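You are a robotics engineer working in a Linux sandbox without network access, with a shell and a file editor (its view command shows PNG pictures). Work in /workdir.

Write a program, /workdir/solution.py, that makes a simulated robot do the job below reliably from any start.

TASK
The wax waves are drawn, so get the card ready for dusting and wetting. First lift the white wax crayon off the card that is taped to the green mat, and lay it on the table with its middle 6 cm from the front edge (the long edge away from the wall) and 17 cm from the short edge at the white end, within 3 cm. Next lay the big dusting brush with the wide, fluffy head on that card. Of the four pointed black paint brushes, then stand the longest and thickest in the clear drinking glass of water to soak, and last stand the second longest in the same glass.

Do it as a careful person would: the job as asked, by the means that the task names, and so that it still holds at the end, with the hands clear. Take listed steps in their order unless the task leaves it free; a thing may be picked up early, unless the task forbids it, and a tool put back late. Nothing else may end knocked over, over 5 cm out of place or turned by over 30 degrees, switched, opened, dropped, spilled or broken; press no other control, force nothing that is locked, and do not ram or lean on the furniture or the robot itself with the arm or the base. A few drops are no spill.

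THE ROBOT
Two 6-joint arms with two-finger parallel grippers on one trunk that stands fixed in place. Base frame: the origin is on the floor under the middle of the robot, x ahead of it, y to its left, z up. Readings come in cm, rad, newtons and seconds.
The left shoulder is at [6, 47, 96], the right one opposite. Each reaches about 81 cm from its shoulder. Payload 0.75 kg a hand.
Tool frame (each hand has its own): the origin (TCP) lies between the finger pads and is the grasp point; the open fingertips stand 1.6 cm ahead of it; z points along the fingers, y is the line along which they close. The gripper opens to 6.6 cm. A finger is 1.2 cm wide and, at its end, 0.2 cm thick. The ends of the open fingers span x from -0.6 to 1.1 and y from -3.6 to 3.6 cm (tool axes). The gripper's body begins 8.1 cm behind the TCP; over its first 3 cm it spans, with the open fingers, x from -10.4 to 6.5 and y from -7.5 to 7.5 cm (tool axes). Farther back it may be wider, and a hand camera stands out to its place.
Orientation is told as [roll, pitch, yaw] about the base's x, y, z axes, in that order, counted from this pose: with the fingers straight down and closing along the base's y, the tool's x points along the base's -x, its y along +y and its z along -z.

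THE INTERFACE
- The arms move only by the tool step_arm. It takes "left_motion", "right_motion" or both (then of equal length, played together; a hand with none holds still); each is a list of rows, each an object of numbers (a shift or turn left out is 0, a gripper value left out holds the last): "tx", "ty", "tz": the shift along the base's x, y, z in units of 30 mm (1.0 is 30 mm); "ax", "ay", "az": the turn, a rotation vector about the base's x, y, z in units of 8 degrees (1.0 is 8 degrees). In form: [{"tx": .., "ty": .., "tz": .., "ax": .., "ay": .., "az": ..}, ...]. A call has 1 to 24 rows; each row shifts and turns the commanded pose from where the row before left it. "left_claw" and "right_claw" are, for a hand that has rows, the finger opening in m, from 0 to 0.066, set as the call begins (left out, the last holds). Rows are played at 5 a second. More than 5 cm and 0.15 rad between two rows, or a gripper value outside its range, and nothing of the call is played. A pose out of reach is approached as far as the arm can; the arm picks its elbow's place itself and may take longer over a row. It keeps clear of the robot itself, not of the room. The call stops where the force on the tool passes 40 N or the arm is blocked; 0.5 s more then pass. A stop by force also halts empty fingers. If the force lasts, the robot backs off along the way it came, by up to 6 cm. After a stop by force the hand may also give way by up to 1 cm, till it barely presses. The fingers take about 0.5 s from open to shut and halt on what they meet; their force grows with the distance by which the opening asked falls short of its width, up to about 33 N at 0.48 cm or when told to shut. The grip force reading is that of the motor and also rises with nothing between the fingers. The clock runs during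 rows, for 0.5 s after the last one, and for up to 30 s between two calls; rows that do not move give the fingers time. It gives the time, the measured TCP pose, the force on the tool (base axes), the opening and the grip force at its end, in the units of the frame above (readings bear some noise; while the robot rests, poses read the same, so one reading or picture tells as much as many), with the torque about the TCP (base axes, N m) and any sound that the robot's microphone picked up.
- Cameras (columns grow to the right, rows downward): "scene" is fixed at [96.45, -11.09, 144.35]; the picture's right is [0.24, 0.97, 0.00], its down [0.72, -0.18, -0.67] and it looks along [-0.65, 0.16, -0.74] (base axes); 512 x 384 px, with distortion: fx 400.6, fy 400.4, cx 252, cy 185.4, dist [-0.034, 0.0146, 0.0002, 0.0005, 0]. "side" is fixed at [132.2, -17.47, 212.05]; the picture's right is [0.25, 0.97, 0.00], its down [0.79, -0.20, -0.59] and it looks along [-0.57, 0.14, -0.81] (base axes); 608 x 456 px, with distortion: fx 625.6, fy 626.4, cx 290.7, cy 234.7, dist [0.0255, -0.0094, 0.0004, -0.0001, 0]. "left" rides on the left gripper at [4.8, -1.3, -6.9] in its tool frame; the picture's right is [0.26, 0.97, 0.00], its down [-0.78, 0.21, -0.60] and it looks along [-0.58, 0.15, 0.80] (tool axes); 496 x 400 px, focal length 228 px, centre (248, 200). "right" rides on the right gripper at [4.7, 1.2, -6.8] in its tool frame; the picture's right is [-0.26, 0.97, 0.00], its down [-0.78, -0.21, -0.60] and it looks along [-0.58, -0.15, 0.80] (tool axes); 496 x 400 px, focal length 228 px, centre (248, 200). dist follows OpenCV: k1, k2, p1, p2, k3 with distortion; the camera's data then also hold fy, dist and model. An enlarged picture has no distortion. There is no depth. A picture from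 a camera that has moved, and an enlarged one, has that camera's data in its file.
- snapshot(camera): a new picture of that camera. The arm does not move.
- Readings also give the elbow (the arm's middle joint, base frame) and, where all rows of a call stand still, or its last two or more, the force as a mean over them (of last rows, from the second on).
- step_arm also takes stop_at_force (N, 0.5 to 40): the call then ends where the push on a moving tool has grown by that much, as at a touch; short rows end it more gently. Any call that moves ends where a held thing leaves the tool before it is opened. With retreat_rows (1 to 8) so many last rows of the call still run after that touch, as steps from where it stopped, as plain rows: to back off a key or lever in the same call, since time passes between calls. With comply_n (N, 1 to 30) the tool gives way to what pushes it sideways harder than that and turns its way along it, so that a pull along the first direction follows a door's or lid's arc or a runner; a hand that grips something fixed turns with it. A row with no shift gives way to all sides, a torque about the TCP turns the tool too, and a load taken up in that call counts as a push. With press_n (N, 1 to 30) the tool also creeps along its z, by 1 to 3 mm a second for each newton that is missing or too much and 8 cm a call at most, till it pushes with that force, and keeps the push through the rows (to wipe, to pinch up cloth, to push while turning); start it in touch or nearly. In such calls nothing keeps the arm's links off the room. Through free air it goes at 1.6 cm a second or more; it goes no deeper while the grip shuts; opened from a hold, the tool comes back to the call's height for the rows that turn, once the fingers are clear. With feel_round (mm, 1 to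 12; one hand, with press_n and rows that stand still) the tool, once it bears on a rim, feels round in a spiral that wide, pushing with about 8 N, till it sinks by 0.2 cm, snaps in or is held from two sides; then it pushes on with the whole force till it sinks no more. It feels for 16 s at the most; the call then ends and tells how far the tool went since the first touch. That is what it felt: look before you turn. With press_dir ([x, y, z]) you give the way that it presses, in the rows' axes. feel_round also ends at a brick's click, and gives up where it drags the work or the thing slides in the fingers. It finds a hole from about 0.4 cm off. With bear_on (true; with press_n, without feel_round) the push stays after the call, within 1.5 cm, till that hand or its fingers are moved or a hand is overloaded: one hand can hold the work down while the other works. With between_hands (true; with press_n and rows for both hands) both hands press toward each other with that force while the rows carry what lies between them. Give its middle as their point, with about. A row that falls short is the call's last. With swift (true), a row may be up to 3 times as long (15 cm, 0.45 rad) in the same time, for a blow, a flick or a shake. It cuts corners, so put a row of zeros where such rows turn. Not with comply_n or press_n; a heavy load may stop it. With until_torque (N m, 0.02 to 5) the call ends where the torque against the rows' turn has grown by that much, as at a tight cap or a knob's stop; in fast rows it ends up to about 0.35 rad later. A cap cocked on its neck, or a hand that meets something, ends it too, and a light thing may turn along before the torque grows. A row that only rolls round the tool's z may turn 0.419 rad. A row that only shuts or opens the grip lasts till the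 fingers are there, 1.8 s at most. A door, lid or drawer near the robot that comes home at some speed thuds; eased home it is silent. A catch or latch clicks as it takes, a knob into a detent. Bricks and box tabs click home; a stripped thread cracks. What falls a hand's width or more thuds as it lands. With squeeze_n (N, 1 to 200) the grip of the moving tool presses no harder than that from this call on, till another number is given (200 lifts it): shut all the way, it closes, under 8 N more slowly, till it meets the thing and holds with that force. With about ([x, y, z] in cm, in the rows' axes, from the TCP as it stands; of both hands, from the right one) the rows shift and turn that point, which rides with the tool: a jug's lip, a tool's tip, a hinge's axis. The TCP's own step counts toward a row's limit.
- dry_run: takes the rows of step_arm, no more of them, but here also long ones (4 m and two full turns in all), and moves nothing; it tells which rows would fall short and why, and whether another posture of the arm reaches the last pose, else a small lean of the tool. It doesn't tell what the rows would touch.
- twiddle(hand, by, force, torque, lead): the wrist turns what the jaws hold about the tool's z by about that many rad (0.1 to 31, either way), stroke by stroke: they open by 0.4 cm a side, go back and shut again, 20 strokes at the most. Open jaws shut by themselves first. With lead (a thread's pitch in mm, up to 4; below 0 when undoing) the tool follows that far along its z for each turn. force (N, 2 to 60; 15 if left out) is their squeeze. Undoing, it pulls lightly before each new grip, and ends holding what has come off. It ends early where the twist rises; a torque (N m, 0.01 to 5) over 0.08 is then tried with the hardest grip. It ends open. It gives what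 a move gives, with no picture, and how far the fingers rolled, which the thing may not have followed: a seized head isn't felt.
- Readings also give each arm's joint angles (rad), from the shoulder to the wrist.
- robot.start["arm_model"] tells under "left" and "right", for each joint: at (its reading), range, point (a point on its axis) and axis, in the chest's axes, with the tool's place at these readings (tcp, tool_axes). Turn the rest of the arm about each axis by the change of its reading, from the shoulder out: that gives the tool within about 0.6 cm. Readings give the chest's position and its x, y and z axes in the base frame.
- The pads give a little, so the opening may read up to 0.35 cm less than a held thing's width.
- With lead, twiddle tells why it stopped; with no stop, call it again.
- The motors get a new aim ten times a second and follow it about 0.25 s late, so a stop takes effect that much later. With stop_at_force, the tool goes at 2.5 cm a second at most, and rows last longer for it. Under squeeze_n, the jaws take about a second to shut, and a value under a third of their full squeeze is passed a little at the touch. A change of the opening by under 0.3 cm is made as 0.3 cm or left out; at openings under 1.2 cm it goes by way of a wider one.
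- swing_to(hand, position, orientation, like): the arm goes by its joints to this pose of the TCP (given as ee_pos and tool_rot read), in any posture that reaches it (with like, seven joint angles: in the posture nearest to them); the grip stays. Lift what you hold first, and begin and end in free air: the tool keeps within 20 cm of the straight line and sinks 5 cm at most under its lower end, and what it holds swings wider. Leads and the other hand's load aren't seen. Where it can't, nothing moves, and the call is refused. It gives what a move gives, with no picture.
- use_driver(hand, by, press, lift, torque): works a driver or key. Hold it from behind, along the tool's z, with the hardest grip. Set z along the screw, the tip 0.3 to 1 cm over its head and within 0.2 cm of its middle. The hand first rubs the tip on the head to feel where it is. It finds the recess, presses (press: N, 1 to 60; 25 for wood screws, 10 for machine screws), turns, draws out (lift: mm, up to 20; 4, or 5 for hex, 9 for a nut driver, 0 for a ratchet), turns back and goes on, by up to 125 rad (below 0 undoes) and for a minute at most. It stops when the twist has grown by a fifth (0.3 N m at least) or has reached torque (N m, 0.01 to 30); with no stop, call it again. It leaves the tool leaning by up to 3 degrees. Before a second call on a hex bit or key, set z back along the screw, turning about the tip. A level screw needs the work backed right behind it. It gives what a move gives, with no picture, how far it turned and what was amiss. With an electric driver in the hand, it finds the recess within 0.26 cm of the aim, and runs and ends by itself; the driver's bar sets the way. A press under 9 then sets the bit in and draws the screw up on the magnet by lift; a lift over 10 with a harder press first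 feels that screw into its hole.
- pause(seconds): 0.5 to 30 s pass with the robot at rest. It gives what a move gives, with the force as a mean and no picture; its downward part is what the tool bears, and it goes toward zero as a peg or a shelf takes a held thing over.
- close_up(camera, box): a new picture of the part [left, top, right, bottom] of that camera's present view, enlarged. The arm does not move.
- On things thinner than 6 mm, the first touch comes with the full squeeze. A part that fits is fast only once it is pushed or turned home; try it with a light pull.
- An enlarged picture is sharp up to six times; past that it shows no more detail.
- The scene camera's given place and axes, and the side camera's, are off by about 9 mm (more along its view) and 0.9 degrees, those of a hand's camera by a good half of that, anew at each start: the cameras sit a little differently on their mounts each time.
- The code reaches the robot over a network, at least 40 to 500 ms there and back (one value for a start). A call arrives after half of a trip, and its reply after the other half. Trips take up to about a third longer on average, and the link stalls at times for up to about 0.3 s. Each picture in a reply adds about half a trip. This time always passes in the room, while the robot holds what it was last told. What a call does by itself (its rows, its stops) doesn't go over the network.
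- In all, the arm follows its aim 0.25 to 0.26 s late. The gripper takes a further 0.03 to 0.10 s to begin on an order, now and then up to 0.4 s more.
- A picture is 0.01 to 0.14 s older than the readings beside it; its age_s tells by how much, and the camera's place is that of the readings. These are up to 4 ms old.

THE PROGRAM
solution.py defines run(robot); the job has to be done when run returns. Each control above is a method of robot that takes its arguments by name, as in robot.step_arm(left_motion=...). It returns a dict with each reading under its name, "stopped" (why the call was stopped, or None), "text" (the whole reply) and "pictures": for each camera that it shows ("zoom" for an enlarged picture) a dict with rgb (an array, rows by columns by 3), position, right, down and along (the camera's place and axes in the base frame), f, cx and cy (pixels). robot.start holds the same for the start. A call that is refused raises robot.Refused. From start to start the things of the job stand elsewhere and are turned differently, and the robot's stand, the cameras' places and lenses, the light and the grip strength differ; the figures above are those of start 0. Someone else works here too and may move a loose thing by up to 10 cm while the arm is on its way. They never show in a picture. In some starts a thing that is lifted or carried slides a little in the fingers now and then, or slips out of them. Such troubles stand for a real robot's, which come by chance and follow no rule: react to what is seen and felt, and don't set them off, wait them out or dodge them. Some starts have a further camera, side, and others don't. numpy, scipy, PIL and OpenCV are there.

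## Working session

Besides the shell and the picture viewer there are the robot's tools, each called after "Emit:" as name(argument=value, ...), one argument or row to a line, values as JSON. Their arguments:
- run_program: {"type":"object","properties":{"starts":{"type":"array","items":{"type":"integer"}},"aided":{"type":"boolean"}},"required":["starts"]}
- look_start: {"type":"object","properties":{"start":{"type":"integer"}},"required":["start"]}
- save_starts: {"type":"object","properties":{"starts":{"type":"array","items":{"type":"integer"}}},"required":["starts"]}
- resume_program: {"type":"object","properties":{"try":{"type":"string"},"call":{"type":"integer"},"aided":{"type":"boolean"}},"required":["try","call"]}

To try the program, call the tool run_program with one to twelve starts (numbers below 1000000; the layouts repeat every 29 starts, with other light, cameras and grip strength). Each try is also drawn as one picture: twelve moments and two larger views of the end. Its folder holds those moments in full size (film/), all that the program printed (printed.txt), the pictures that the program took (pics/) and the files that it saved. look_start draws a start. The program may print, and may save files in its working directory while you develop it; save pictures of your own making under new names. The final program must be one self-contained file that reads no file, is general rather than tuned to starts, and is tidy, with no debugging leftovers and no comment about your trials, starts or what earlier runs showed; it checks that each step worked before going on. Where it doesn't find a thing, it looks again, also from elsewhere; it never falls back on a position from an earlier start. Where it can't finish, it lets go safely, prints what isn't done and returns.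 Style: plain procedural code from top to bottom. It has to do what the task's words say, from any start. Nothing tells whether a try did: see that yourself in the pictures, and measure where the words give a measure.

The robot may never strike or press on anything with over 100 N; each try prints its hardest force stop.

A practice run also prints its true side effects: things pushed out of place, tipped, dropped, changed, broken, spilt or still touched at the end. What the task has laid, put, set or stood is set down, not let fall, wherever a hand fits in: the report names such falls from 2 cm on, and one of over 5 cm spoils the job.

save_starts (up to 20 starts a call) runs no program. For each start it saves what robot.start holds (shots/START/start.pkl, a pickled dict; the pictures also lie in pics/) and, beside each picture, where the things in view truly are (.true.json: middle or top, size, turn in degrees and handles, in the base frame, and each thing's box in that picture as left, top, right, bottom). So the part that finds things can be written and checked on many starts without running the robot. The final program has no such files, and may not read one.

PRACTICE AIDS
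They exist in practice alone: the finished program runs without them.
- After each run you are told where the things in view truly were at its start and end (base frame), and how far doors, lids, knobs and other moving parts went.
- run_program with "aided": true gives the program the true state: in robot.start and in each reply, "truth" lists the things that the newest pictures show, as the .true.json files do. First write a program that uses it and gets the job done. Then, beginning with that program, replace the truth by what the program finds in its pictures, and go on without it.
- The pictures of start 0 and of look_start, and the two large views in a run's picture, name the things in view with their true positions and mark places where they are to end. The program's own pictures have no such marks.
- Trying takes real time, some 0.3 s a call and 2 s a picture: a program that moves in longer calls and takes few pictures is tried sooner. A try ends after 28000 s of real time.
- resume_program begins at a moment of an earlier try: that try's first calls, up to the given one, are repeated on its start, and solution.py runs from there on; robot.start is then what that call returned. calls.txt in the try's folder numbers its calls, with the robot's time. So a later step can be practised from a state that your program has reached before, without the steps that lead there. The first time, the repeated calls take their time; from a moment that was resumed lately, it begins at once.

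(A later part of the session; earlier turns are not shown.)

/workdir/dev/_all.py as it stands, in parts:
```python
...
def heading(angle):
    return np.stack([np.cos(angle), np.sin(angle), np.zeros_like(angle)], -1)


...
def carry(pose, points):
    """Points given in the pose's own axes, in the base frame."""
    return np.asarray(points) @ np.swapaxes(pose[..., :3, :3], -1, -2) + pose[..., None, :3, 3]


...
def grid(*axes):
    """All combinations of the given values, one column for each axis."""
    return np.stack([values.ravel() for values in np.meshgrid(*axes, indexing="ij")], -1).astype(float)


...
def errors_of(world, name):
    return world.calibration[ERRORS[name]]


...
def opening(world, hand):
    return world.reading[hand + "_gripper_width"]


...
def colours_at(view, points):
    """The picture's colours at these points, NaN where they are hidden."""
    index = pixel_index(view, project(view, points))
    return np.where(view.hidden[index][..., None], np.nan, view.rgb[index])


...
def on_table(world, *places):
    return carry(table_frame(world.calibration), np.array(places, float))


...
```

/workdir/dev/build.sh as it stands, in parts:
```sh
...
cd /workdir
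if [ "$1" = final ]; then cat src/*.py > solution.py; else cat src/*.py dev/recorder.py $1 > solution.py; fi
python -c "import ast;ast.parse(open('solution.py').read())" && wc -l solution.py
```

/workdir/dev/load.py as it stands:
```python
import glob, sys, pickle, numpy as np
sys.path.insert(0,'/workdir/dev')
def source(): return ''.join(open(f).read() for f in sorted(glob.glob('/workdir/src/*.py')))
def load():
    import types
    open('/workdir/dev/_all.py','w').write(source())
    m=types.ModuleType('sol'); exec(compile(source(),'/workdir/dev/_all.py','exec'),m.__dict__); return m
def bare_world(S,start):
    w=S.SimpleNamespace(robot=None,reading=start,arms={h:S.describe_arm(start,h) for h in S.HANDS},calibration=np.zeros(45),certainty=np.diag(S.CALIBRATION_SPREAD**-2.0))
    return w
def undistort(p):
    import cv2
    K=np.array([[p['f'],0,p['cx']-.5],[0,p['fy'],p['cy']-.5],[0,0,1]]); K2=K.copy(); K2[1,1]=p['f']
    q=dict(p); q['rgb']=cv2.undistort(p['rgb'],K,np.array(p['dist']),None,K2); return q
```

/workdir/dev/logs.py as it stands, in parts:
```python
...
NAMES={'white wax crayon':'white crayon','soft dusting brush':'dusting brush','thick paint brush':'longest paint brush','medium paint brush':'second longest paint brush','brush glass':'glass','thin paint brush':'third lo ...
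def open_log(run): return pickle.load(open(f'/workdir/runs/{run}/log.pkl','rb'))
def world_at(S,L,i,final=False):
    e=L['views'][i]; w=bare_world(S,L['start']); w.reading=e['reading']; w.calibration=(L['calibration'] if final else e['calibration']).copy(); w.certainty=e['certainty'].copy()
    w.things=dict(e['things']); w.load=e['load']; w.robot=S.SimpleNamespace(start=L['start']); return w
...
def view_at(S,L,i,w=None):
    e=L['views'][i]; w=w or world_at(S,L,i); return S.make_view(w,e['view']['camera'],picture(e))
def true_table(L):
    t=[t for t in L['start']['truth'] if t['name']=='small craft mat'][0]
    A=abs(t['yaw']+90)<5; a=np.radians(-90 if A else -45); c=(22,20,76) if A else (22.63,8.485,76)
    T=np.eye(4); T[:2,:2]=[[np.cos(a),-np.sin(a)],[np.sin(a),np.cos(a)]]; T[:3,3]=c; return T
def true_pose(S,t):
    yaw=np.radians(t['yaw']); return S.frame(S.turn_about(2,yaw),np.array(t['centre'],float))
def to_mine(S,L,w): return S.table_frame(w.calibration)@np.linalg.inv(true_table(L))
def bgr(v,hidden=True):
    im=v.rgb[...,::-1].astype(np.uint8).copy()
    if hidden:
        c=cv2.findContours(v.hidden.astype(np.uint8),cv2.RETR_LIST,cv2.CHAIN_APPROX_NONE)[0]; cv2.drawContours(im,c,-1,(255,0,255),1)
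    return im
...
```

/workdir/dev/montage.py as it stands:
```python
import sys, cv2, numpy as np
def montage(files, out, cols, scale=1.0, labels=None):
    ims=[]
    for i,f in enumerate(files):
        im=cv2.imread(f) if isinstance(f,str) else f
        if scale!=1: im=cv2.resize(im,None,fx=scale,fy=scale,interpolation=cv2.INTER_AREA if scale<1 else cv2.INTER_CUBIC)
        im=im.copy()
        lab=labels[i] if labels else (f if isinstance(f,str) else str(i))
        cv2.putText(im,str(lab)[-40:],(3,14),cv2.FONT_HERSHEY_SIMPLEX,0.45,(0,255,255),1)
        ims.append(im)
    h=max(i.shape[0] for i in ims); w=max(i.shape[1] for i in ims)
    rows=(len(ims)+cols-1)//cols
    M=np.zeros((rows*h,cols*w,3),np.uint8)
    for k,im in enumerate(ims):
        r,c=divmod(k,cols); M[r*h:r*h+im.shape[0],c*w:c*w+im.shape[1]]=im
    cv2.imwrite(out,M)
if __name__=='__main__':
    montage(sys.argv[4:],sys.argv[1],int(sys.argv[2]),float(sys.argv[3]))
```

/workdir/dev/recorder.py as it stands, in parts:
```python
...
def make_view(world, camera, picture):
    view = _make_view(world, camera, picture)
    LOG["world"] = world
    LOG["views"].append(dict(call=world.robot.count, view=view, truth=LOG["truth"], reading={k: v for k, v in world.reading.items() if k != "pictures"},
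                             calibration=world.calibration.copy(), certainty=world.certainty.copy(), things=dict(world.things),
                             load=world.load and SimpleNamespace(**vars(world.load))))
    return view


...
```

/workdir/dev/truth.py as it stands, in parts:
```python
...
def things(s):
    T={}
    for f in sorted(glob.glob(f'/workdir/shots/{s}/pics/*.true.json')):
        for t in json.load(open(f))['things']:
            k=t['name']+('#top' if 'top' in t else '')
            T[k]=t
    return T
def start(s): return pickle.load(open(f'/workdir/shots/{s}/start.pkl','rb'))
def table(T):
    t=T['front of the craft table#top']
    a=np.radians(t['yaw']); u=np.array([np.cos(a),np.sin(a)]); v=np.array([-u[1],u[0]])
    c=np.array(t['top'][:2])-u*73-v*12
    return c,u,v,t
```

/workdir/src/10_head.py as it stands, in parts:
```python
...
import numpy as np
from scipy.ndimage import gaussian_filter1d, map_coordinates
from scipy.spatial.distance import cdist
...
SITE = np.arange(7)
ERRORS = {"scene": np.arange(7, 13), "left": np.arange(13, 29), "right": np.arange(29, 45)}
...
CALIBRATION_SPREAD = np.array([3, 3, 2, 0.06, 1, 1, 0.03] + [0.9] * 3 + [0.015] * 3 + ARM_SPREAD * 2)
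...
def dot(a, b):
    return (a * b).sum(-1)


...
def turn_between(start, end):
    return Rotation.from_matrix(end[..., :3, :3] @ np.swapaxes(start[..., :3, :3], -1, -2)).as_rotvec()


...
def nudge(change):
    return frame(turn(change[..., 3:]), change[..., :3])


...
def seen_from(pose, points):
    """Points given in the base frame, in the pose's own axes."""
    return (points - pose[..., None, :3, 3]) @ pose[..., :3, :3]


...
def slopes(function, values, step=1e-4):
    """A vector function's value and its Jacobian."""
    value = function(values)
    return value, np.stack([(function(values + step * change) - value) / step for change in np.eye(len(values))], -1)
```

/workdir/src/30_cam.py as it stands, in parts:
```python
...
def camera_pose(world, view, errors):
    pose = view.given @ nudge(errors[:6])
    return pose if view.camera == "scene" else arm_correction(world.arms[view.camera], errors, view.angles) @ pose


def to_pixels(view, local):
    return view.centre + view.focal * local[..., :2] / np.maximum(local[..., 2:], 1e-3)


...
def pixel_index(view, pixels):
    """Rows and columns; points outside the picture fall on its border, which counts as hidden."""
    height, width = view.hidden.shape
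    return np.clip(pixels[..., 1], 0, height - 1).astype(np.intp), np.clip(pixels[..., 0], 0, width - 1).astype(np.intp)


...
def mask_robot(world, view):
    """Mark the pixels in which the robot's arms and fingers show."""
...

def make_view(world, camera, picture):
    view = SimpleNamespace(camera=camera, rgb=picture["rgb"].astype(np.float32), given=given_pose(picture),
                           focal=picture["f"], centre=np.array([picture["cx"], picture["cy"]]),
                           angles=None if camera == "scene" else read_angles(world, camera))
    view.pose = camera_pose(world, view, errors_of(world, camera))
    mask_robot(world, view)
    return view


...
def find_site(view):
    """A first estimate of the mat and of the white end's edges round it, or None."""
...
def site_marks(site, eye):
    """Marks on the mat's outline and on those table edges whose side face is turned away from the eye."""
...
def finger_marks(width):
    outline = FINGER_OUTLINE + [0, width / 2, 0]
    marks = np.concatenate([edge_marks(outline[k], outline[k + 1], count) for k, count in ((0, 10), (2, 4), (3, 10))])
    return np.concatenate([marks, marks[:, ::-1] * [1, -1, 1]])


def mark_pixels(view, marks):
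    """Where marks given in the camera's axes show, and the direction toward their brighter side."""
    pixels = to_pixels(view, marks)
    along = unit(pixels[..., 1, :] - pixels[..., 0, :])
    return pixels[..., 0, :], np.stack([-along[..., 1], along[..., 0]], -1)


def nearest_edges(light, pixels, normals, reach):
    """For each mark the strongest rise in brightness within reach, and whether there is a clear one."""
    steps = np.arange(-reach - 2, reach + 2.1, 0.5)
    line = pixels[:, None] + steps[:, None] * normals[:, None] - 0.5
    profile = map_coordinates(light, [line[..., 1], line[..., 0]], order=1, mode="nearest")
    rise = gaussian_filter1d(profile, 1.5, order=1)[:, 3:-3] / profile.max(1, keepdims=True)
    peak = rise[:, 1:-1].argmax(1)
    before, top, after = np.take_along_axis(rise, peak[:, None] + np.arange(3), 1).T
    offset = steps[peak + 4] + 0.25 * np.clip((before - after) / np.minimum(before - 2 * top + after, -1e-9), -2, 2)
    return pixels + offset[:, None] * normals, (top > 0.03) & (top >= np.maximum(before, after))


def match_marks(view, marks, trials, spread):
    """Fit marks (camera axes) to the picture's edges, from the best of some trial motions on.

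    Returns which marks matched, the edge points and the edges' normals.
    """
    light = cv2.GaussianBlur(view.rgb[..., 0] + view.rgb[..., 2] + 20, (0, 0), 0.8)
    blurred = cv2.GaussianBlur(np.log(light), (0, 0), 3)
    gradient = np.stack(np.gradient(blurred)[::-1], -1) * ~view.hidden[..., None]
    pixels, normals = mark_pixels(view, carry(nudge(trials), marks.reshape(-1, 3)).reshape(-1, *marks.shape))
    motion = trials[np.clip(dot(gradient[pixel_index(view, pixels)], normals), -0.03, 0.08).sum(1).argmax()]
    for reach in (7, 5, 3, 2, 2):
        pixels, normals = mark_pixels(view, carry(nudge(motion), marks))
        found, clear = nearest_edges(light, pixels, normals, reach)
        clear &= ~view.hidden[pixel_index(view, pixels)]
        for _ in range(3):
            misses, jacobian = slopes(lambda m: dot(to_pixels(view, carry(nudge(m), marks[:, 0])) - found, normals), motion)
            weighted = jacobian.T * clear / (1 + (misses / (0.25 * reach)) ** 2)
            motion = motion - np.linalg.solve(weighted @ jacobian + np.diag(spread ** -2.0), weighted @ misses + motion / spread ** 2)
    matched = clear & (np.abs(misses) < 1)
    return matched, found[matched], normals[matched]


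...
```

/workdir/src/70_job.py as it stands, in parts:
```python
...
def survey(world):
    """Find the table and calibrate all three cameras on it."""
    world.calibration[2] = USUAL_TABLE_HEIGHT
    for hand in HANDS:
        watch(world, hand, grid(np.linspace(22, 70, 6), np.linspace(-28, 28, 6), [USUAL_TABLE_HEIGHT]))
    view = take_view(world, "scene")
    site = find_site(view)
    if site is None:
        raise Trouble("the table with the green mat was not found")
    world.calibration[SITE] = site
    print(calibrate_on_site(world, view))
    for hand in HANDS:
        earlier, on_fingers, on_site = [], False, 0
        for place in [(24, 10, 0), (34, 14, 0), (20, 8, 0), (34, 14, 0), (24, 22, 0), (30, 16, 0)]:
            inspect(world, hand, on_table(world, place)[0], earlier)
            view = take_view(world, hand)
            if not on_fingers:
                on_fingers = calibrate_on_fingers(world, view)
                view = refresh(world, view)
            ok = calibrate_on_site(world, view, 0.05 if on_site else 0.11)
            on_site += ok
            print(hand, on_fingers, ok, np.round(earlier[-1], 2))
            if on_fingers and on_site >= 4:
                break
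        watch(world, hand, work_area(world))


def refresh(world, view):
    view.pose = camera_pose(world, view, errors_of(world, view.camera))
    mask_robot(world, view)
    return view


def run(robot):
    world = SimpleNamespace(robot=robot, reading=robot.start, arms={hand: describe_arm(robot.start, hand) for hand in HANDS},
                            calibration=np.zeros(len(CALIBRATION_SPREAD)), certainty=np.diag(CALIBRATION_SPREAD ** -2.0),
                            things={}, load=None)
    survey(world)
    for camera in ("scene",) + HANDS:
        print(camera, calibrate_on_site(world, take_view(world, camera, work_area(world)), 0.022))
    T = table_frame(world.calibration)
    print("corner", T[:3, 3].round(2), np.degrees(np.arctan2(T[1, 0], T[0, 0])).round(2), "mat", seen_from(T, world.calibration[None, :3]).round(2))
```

View /workdir/dev/m1.png

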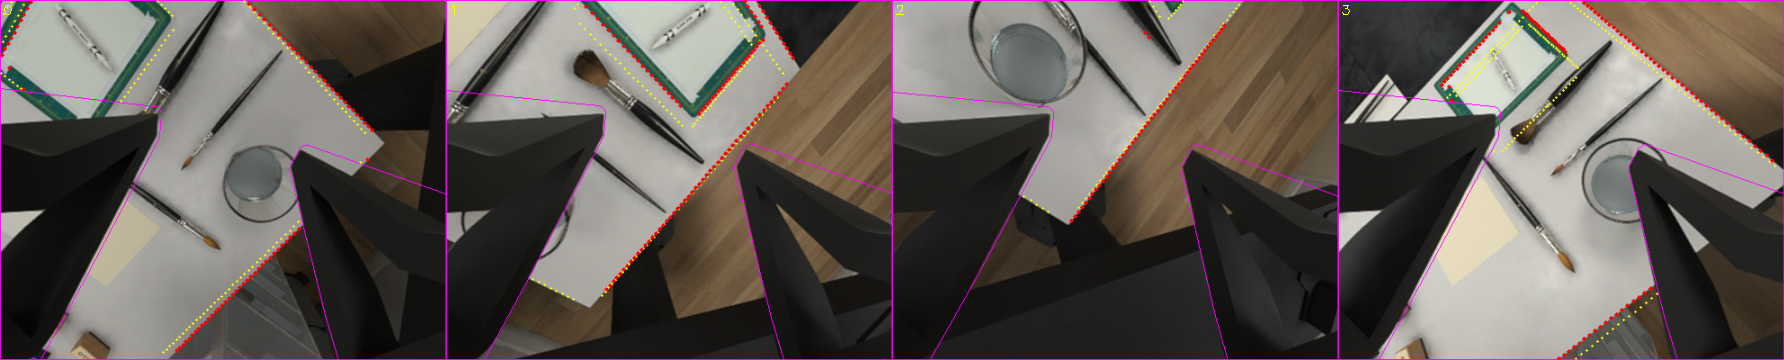

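```bash
cd /workdir && python - <<'E'
p='src/30_cam.py'; s=open(p).read()
a=s.index("def match_marks")
s=s[:a]+'''def search_edges(light, hidden_at, pixels, normals, jacobian, spread):
    """Among the changes that the spread allows, the one that lays the marks best on rises in brightness."""
    steps = np.arange(-90, 91)
    line = pixels[:, None] + steps[:, None] * normals[:, None]
    profile = np.log(map_coordinates(light, [line[..., 1] - 0.5, line[..., 0] - 0.5], order=1, mode="nearest"))
    random, root = np.random.default_rng(0), np.linalg.cholesky(spread)
    trials = np.zeros((1, len(spread)))
    for scale, blur in ((1.2, 4), (0.5, 3), (0.3, 2.5), (0.15, 2), (0.08, 1.5)):
        rise = np.clip(gaussian_filter1d(profile, blur, order=1) * blur, 0, 0.22)
        rise = np.where(hidden_at(line), 0.08, rise)
        trials = np.concatenate([trials, trials[random.integers(len(trials), size=4000)] + scale * random.normal(size=(4000, len(spread)))])
        offsets = np.clip(np.rint(trials @ (jacobian @ root).T) + 90, 0, 180).astype(np.intp)
        trials = trials[np.argsort(0.02 * dot(trials, trials) - rise[np.arange(len(pixels)), offsets].sum(1))[:40]]
    return root @ trials[0]


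def calibrate(world, view, hidden, used, marks_at, wobble):
    """Fit marks to the picture's edges and, if they fit well, update the calibration as a Kalman filter does.

    marks_at(values) gives the marks in the camera's axes for the used numbers of the calibration
    followed by this picture's own wobble. Returns that wobble, or None.
    """
    def hidden_at(pixels):
        return hidden[pixel_index(view, pixels)]

    known = world.covariance[np.ix_(used, used)]
    prior, spread = np.r_[world.calibration[used], np.zeros(6)], block_diag(known, np.diag(wobble ** 2))
    certainty, light = np.linalg.inv(spread), cv2.GaussianBlur(view.rgb[..., 0] + view.rgb[..., 2] + 20, (0, 0), 0.8)
    values = prior
    for reach in (None, 6, 4, 3, 2):
        pixels, normals = mark_pixels(view, marks_at(values))
        shown = ~hidden_at(pixels)
        if shown.sum() < 40:
            return None
        pixels, normals = pixels[shown], normals[shown]
        jacobian = slopes(lambda trial: dot(to_pixels(view, marks_at(trial)[shown, 0]), normals), values)
        if reach is None:
            values = prior + search_edges(light, hidden_at, pixels, normals, jacobian, spread)
            continue
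        offsets, clear = nearest_edges(light, pixels, normals, reach)
        change = np.zeros(len(values))
        for _ in range(4):
            weighted = jacobian.T * clear / (1 + ((offsets - jacobian @ change) / (0.3 * reach)) ** 2)
            posterior = np.linalg.inv(certainty + weighted @ jacobian)
            change = posterior @ (weighted @ offsets + certainty @ (prior - values))
        values = values + change
    matched = clear & (np.abs(offsets - jacobian @ change) < 1.2)
    view.debug = (int(matched.sum()), len(matched), round((values - prior) @ certainty @ (values - prior), 1), pixels, matched)
    if matched.mean() < 0.8 or (values - prior) @ certainty @ (values - prior) > 40:
        return None
    gain = world.covariance[:, used] @ np.linalg.inv(known)
    world.calibration = world.calibration + gain @ (values - prior)[:-6]
    world.covariance = world.covariance - gain @ (known - posterior[:-6, :-6]) @ gain.T
    return values[-6:]


def calibrate_on_fingers(world, view):
    """Learn how the hand camera sits on its mount from the outline of the fingers."""
    mount, marks = world.arms[view.camera].mount, finger_marks(opening(world, view.camera))
    wobble = calibrate(world, view, np.zeros_like(view.hidden), ERRORS[view.camera][:6],
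                       lambda values: seen_from(mount @ nudge(values[:6]) @ nudge(values[6:]), marks),
                       np.array([0.05] * 3 + [0.001] * 3))
    place_view(world, view)
    return wobble is not None


def calibrate_on_site(world, view):
    """Learn where the camera and its arm truly are from the edges of the mat and the table."""
    eye = [seen_from(pose(world.calibration), view.pose[None, :3, 3])[0] for pose in (mat_frame, table_frame)]

    def marks_at(values):
        return seen_from(camera_pose(world, view, values[len(SITE):-6]) @ nudge(values[-6:]), site_marks(values, eye))

    wobble = calibrate(world, view, view.hidden, np.r_[SITE, ERRORS[view.camera]], marks_at,
                       np.array([0.02] * 3 + [0.0003] * 3 if view.camera == "scene" else [0.15] * 3 + [0.003] * 3))
    if wobble is not None:
        place_view(world, view, wobble)
    return wobble is not None


'''
s=s.replace('''    """For each mark the strongest rise in brightness within reach, and whether there is a clear one."""''','''    """How far from each mark the strongest rise in brightness within reach lies, and whether it is a clear one."""''')
s=s.replace("return pixels + offset[:, None] * normals, (top","return offset, (top")
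s=s.replace('''    view.pose = camera_pose(world, view, errors_of(world, camera))
    mask_robot(world, view)
    return view
''','''    place_view(world, view)
    return view
''')
s=s.replace('''def make_view(''','''def place_view(world, view, wobble=np.zeros(6)):
    view.pose = camera_pose(world, view, errors_of(world, view.camera)) @ nudge(wobble)
    mask_robot(world, view)


def make_view(''')
open(p,'w').write(s)
p='src/10_head.py'; s=open(p).read()
s=s.replace("from scipy.ndimage","from scipy.linalg import block_diag\nfrom scipy.ndimage")
s=s.replace('''    """A vector function's value and its Jacobian."""
    value = function(values)
    return value, np.stack(''','''    """A vector function's Jacobian."""
    value = function(values)
    return np.stack(''')
open(p,'w').write(s)
p='src/70_job.py'; s=open(p).read()
s=s.replace("certainty=np.diag(CALIBRATION_SPREAD ** -2.0)","covariance=np.diag(CALIBRATION_SPREAD ** 2)").replace("                view = refresh(world, view)\n","").replace(", 0.05 if on_site else 0.11)",")").replace(", 0.022))","))")
a=s.index("def refresh"); b=s.index("def run"); s=s[:a]+s[b:]
s=s.replace("print(hand, on_fingers, ok, np.round(earlier[-1], 2))","")
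open(p,'w').write(s)
for p in ('dev/load.py','dev/recorder.py','dev/logs.py'):
    s=open(p).read()
    s=s.replace("certainty=np.diag(S.CALIBRATION_SPREAD**-2.0)","covariance=np.diag(S.CALIBRATION_SPREAD**2)").replace("certainty=world.certainty.copy()","covariance=world.covariance.copy()").replace("w.certainty=e['certainty'].copy()","w.covariance=e['covariance'].copy() if 'covariance' in e else np.linalg.inv(e['certainty'])")
    open(p,'w').write(s)
E
cat > dev/t7.py <<'E'
from logs import *
import time
S=load(); L=open_log(sys.argv[1]); ims=[]
w=world_at(S,L,0); w.calibration[:7]=S.find_site(view_at(S,L,0,w))
done=set()
for i,e in enumerate(L['views']):
    w.reading=e['reading']; v=view_at(S,L,i,w); c=v.camera
    if c!='scene' and c not in done:
        ok=S.calibrate_on_fingers(w,v); print('fingers',ok,v.debug[:3],S.errors_of(w,c)[:6])
        if ok: done.add(c)
    pose=v.pose.copy(); t=time.time(); v.debug=None
    ok=S.calibrate_on_site(w,v); im=bgr(v)
    if v.debug:
        for p,m in zip(*v.debug[3:]): cv2.circle(im,(int(p[0]),int(p[1])),1 if m else 2,(0,255,255) if m else (0,0,255),-1)
    d=np.linalg.inv(pose)@v.pose
    print(i,c,ok,v.debug and v.debug[:3],'moved',d[:3,3],np.degrees(S.turn_between(np.eye(4),d)),'own',(np.linalg.inv(S.camera_pose(w,v,S.errors_of(w,c)))@v.pose)[:3,3],round(time.time()-t,2))
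    ims.append(im)
print(w.calibration[:7]); 
for c in S.HANDS: print(S.errors_of(w,c)[:3],S.errors_of(w,c)[3:]*100)
montage([ims[int(k)] for k in sys.argv[2:]] or ims,'dev/m1.png',4,0.9)
E
python dev/t7.py 008_start2;python dev/t7.py 008_start1
```

```text
0 scene True (223, 229, np.float64(0.4)) moved [ 0.02 -0.07  0.  ] [-0.47 -0.15  0.18] own [ 0. -0.  0.] 0.2
fingers True (46, 48, np.float64(1.7)) [ 0.39  0.07 -0.24 -0.    0.   -0.  ]
1 left True (124, 124, np.float64(3.1)) moved [0.12 0.09 0.23] [-0.6   1.98 -0.01] own [-0.03  0.01 -0.01] 0.26
2 left True (117, 117, np.float64(0.5)) moved [-0.04 -0.07 -0.04] [-0.31 -0.17 -0.19] own [ 0.01 -0.    0.01] 0.26
3 left True (115, 115, np.float64(0.5)) moved [-0.16  0.18  0.11] [-0.17 -0.07  0.04] own [-0.01  0.04  0.  ] 0.26
4 left True (163, 173, np.float64(0.2)) moved [-0.01 -0.05 -0.01] [-0.02  0.06  0.02] own [-0.01 -0.01 -0.03] 0.28
fingers True (44, 48, np.float64(5.7)) [ 0.08 -0.73 -0.37  0.01 -0.    0.  ]
5 right True (159, 159, np.float64(0.9)) moved [-0.11 -0.03  0.05] [ 0.73  0.78 -0.97] own [-0.01  0.01  0.01] 0.28
6 right True (120, 129, np.float64(0.7)) moved [0.17 0.07 0.02] [ 0.01 -0.32 -0.04] own [ 0.05 -0.    0.01] 0.25
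7 right True (144, 144, np.float64(1.2)) moved [-0.14 -0.    0.18] [0.   0.21 0.05] own [-0.02  0.04  0.06] 0.21
8 right True (151, 151, np.float64(0.6)) moved [0.02 0.08 0.11] [-0.04 -0.03  0.01] own [0.04 0.02 0.06] 0.23
9 scene True (209, 217, np.float64(0.6)) moved [-0.03 -0.05  0.  ] [-0.03  0.03 -0.02] own [0. 0. 0.] 0.16
10 left True (182, 182, np.float64(1.8)) moved [-0.05  0.   -0.06] [-0.18 -0.28  0.1 ] own [-0.07  0.03 -0.01] 0.27
11 right True (179, 187, np.float64(4.3)) moved [ 0.14 -0.15 -0.15] [ 0.08 -0.45 -0.17] own [ 0.13 -0.   -0.05] 0.23
[ 39.07 -18.74  75.78   1.58  39.15  17.06   3.14]
[ 0.37  0.06 -0.25] [-0.61  0.22 -0.25  0.23 -0.34  0.08  1.54  2.77 -1.33  0.06 -0.01  2.49  0.05]
[ 0.13 -0.7  -0.38] [ 0.73 -0.31  0.16 -0.29  0.38 -0.36  1.25  0.45 -2.66  0.15  0.1  -2.33 -0.02]
0 scene True (231, 232, np.float64(2.1)) moved [0.   0.05 0.13] [-0.14 -0.05  0.04] own [0. 0. 0.] 0.14
fingers True (43, 48, np.float64(2.1)) [-0.19  0.16  0.23 -0.01 -0.    0.  ]
1 left True (89, 89, np.float64(3.9)) moved [-0.01 -0.33  0.42] [ 0.91 -0.92  0.57] own [0.02 0.01 0.03] 0.18
2 left True (121, 121, np.float64(1.2)) moved [ 0.07  0.1  -0.39] [-0.09  0.37 -0.45] own [-0.    0.02 -0.  ] 0.2
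3 left True (58, 58, np.float64(0.7)) moved [-0.09  0.07  0.04] [-0.13 -0.04 -0.  ] own [0.02 0.02 0.06] 0.19
4 left True (156, 156, np.float64(0.4)) moved [ 0.04  0.07 -0.09] [ 0.1  -0.09 -0.02] own [0.02 0.03 0.01] 0.23
fingers True (44, 48, np.float64(11.8)) [ 0.67 -0.25 -1.03  0.    0.    0.02]
5 right True (113, 115, np.float64(10.1)) moved [ 0.45  0.9  -0.41] [ 2.74 -2.16  2.14] own [0.01 0.08 0.02] 0.22
6 right True (136, 136, np.float64(4.2)) moved [ 0.22 -0.14 -0.1 ] [-0.84 -0.61 -0.11] own [ 0.07 -0.01 -0.02] 0.26
7 right True (83, 83, np.float64(1.2)) moved [ 0.07  0.22 -0.12] [ 0.07 -0.18  0.12] own [ 0.03  0.08 -0.06] 0.23
8 right True (149, 149, np.float64(0.2)) moved [ 0.04 -0.   -0.  ] [ 0.04 -0.02  0.02] own [ 0.03 -0.   -0.  ] 0.23
9 scene True (220, 222, np.float64(0.7)) moved [0.02 0.05 0.03] [ 0.03 -0.   -0.01] own [ 0.  0. -0.] 0.15
10 left True (101, 101, np.float64(2.7)) moved [-0.2   0.06 -0.1 ] [-0.11  0.    0.01] own [-0.02  0.15 -0.09] 0.18
11 right True (135, 137, np.float64(5.7)) moved [ 0.13 -0.07 -0.17] [-0.21 -0.3   0.07] own [ 0.16  0.08 -0.16] 0.17
[62.51 -7.08 75.8   2.35 39.12 17.05  3.14]
[-0.23  0.19  0.23] [-0.94  0.06  0.24  0.7  -0.99  0.94 -1.59 -1.46  3.55  0.08  0.27  1.46  0.04]
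[ 0.75 -0.24 -1.04] [ 0.36 -0.43  1.53 -2.57 -0.76  0.29  6.02  0.43  2.33  0.12  0.2  -0.57 -0.09]
```

```bash
cd /workdir && cat > dev/dataset.py <<'E'
"""Calibrated views with truth: from the saved starts and from logged runs."""
from logs import *
import os
def start_sets(S,starts):
    for s in starts:
        d=TR.start(s); T=TR.things(s); d=dict(d); d['truth']=list(T.values()); L=dict(start=d)
        w=bare_world(S,d); w.things={}; w.load=None; w.robot=S.SimpleNamespace(start=d)
        f=f'/workdir/dev/cache/start{s}.pkl'
        pics=dict(scene=undistort(d['pictures']['scene']),left=d['pictures']['left'],right=d['pictures']['right'])
        if os.path.exists(f): w.calibration,poses=pickle.load(open(f,'rb'))
        else:
            TT=true_table(L); w.calibration[:7]=np.r_[(TT@[39,17,0,1])[:3],np.arctan2(TT[1,0],TT[0,0]),-39,-17,0]
            w.covariance[:7,:7]=np.eye(7)*1e-6; poses={}
            for c,p in pics.items():
                v=S.make_view(w,c,p)
                if c!='scene': S.calibrate_on_fingers(w,v)
                if S.calibrate_on_site(w,v): poses[c]=v.pose
            os.makedirs('/workdir/dev/cache',exist_ok=True); pickle.dump((w.calibration,poses),open(f,'wb'))
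        views=[]
        for c,P in poses.items():
            v=S.make_view(w,c,pics[c]); v.pose=P; S.mask_robot(w,v); views.append(v)
        M=to_mine(S,L,w)
        yield s,w,views,{NAMES[n]:M@true_pose(S,t) for n,t in T.items() if n in NAMES}
E
cat > dev/t8.py <<'E'
from dataset import *
S=load()
parts={'white crayon':dict(mark1=(-3.5,-2.4),mark2=(1.25,2.35),text=(-1.6,.6),bare=(2.7,3.2)),'dusting brush':dict(black=(-7,1),metal=(2.5,4.5),head=(5.5,9)),
'longest paint brush':dict(black=(-8,3),metal=(4.5,7.5),bristle=(8.3,10)),'second longest paint brush':dict(black=(-6,3),metal=(4.3,7.2),bristle=(7.8,8.8))}
C={}; n={}
for s,w,views,T in start_sets(S,range(40)):
    for v in views:
        n[v.camera]=n.get(v.camera,0)+1
        c=S.colours_at(v,S.on_table(w,*S.grid(np.arange(1,47,2),np.arange(1,45,2),[0]))); c=c[np.isfinite(c[:,0])]
        white=np.median(c,0)
        if s<8: print(s,v.camera,white,np.percentile(c[:,1],[25,75])/white[1])
        for name,P in T.items():
            for p,(a,b) in parts.get(name,{}).items():
                c=S.colours_at(v,S.carry(P,np.outer(np.linspace(a,b,20),[1,0,0]))); c=c[np.isfinite(c[:,0])]
                if len(c)>10: C.setdefault((name,p),[]).append((c.mean(0) if 'cray' in name else np.median(c,0))/white)
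            if name=='glass':
                c=S.colours_at(v,S.carry(P,S.heading(np.linspace(0,6.28,20))*1.5+[0,0,.3])); c=c[np.isfinite(c[:,0])]
                if len(c)>10: C.setdefault((name,'water'),[]).append(np.median(c,0)/white)
print(n)
for k,c in C.items(): print(k,len(c),*np.percentile(c,[10,50,90],axis=0))
E
python dev/t8.py
```

```text
0 scene [169. 169. 167.] [0.87 1.11]
0 right [167. 166. 164.] [0.82 1.11]
1 scene [156. 150. 142.] [0.85 1.13]
1 left [165.5 163.  157.5] [0.88 1.09]
1 right [192.  186.5 177.5] [0.88 1.13]
2 scene [176. 176. 175.] [0.94 1.05]
2 left [170. 176. 181.] [0.93 1.05]
2 right [192. 201. 203.] [0.94 1.05]
3 scene [173. 174. 176.] [0.85 1.12]
3 left [147. 148. 148.] [0.81 1.07]
3 right [209. 209. 207.] [0.83 1.07]
4 scene [153. 148. 137.] [0.93 1.05]
4 left [147. 137. 128.] [0.92 1.05]
4 right [170. 170. 162.] [0.93 1.04]
5 scene [187. 189. 187.] [0.91 1.06]
5 left [167.5 168.  163. ] [0.94 1.04]
5 right [196. 197. 191.] [0.93 1.05]
6 scene [182. 163. 154.] [0.9  1.04]
6 left [159. 166. 173.] [0.93 1.04]
6 right [184. 187. 189.] [0.94 1.07]
7 scene [164. 163. 162.] [0.87 1.07]
7 left [140. 131. 127.] [0.94 1.05]
7 right [185. 185. 183.] [0.95 1.05]Traceback (most recent call last):
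  File "/workdir/dev/t8.py", line 6, in <module>
    for s,w,views,T in start_sets(S,range(40)):
                       ~~~~~~~~~~^^^^^^^^^^^^^
  File "/workdir/dev/dataset.py", line 12, in start_sets
    TT=true_table(L); w.calibration[:7]=np.r_[(TT@[39,17,0,1])[:3],np.arctan2(TT[1,0],TT[0,0]),-39,-17,0]
  File "/workdir/dev/logs.py", line 16, in true_table
    t=[t for t in L['start']['truth'] if t['name']=='small craft mat'][0]
      ~~~~~~~~~~~~~~~~~~~~~~~~~~~~~~~~~~~~~~~~~~~~~~~~~~~~~~~~~~~~~~~~^^^
IndexError: list index out of range
```

```bash
cd /workdir && sed -i "s/if t\['name'\]=='small craft mat'\]\[0\]/if t['name'] in ('small craft mat','watercolour card')][0]/" dev/logs.py && sed -i 's/if s<8: print.*/pass/' dev/t8.py && python dev/t8.py
```

```text
{'scene': 40, 'right': 38, 'left': 29}
('white crayon', 'mark1') 84 [0.62 0.63 0.62] [0.81 0.82 0.82] [1.05 1.06 1.06]
('white crayon', 'mark2') 90 [0.54 0.56 0.56] [0.78 0.79 0.78] [1.03 1.05 1.06]
('white crayon', 'text') 88 [0.83 0.83 0.83] [1.   1.01 1.  ] [1.08 1.08 1.07]
('white crayon', 'bare') 90 [1.   1.02 1.  ] [1.12 1.13 1.11] [1.19 1.2  1.18]
('dusting brush', 'black') 76 [0.16 0.16 0.16] [0.28 0.27 0.26] [0.43 0.42 0.42]
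('dusting brush', 'metal') 82 [0.49 0.48 0.43] [0.65 0.64 0.61] [1.22 1.23 1.22]
('dusting brush', 'head') 80 [0.22 0.16 0.1 ] [0.34 0.26 0.17] [0.57 0.45 0.3 ]
('longest paint brush', 'black') 67 [0.16 0.16 0.15] [0.28 0.27 0.28] [0.4  0.39 0.38]
('longest paint brush', 'metal') 60 [0.55 0.53 0.48] [0.82 0.8  0.76] [1.12 1.12 1.1 ]
('longest paint brush', 'bristle') 61 [0.73 0.5  0.21] [0.82 0.56 0.25] [0.87 0.6  0.28]
('second longest paint brush', 'black') 89 [0.16 0.16 0.14] [0.24 0.23 0.22] [0.37 0.37 0.36]
('second longest paint brush', 'metal') 82 [0.65 0.62 0.6 ] [0.78 0.76 0.73] [0.93 0.92 0.88]
('second longest paint brush', 'bristle') 75 [0.49 0.33 0.18] [0.59 0.43 0.27] [0.73 0.51 0.41]
('glass', 'water') 77 [0.55 0.57 0.58] [0.6  0.63 0.64] [0.94 0.99 1.  ]
```

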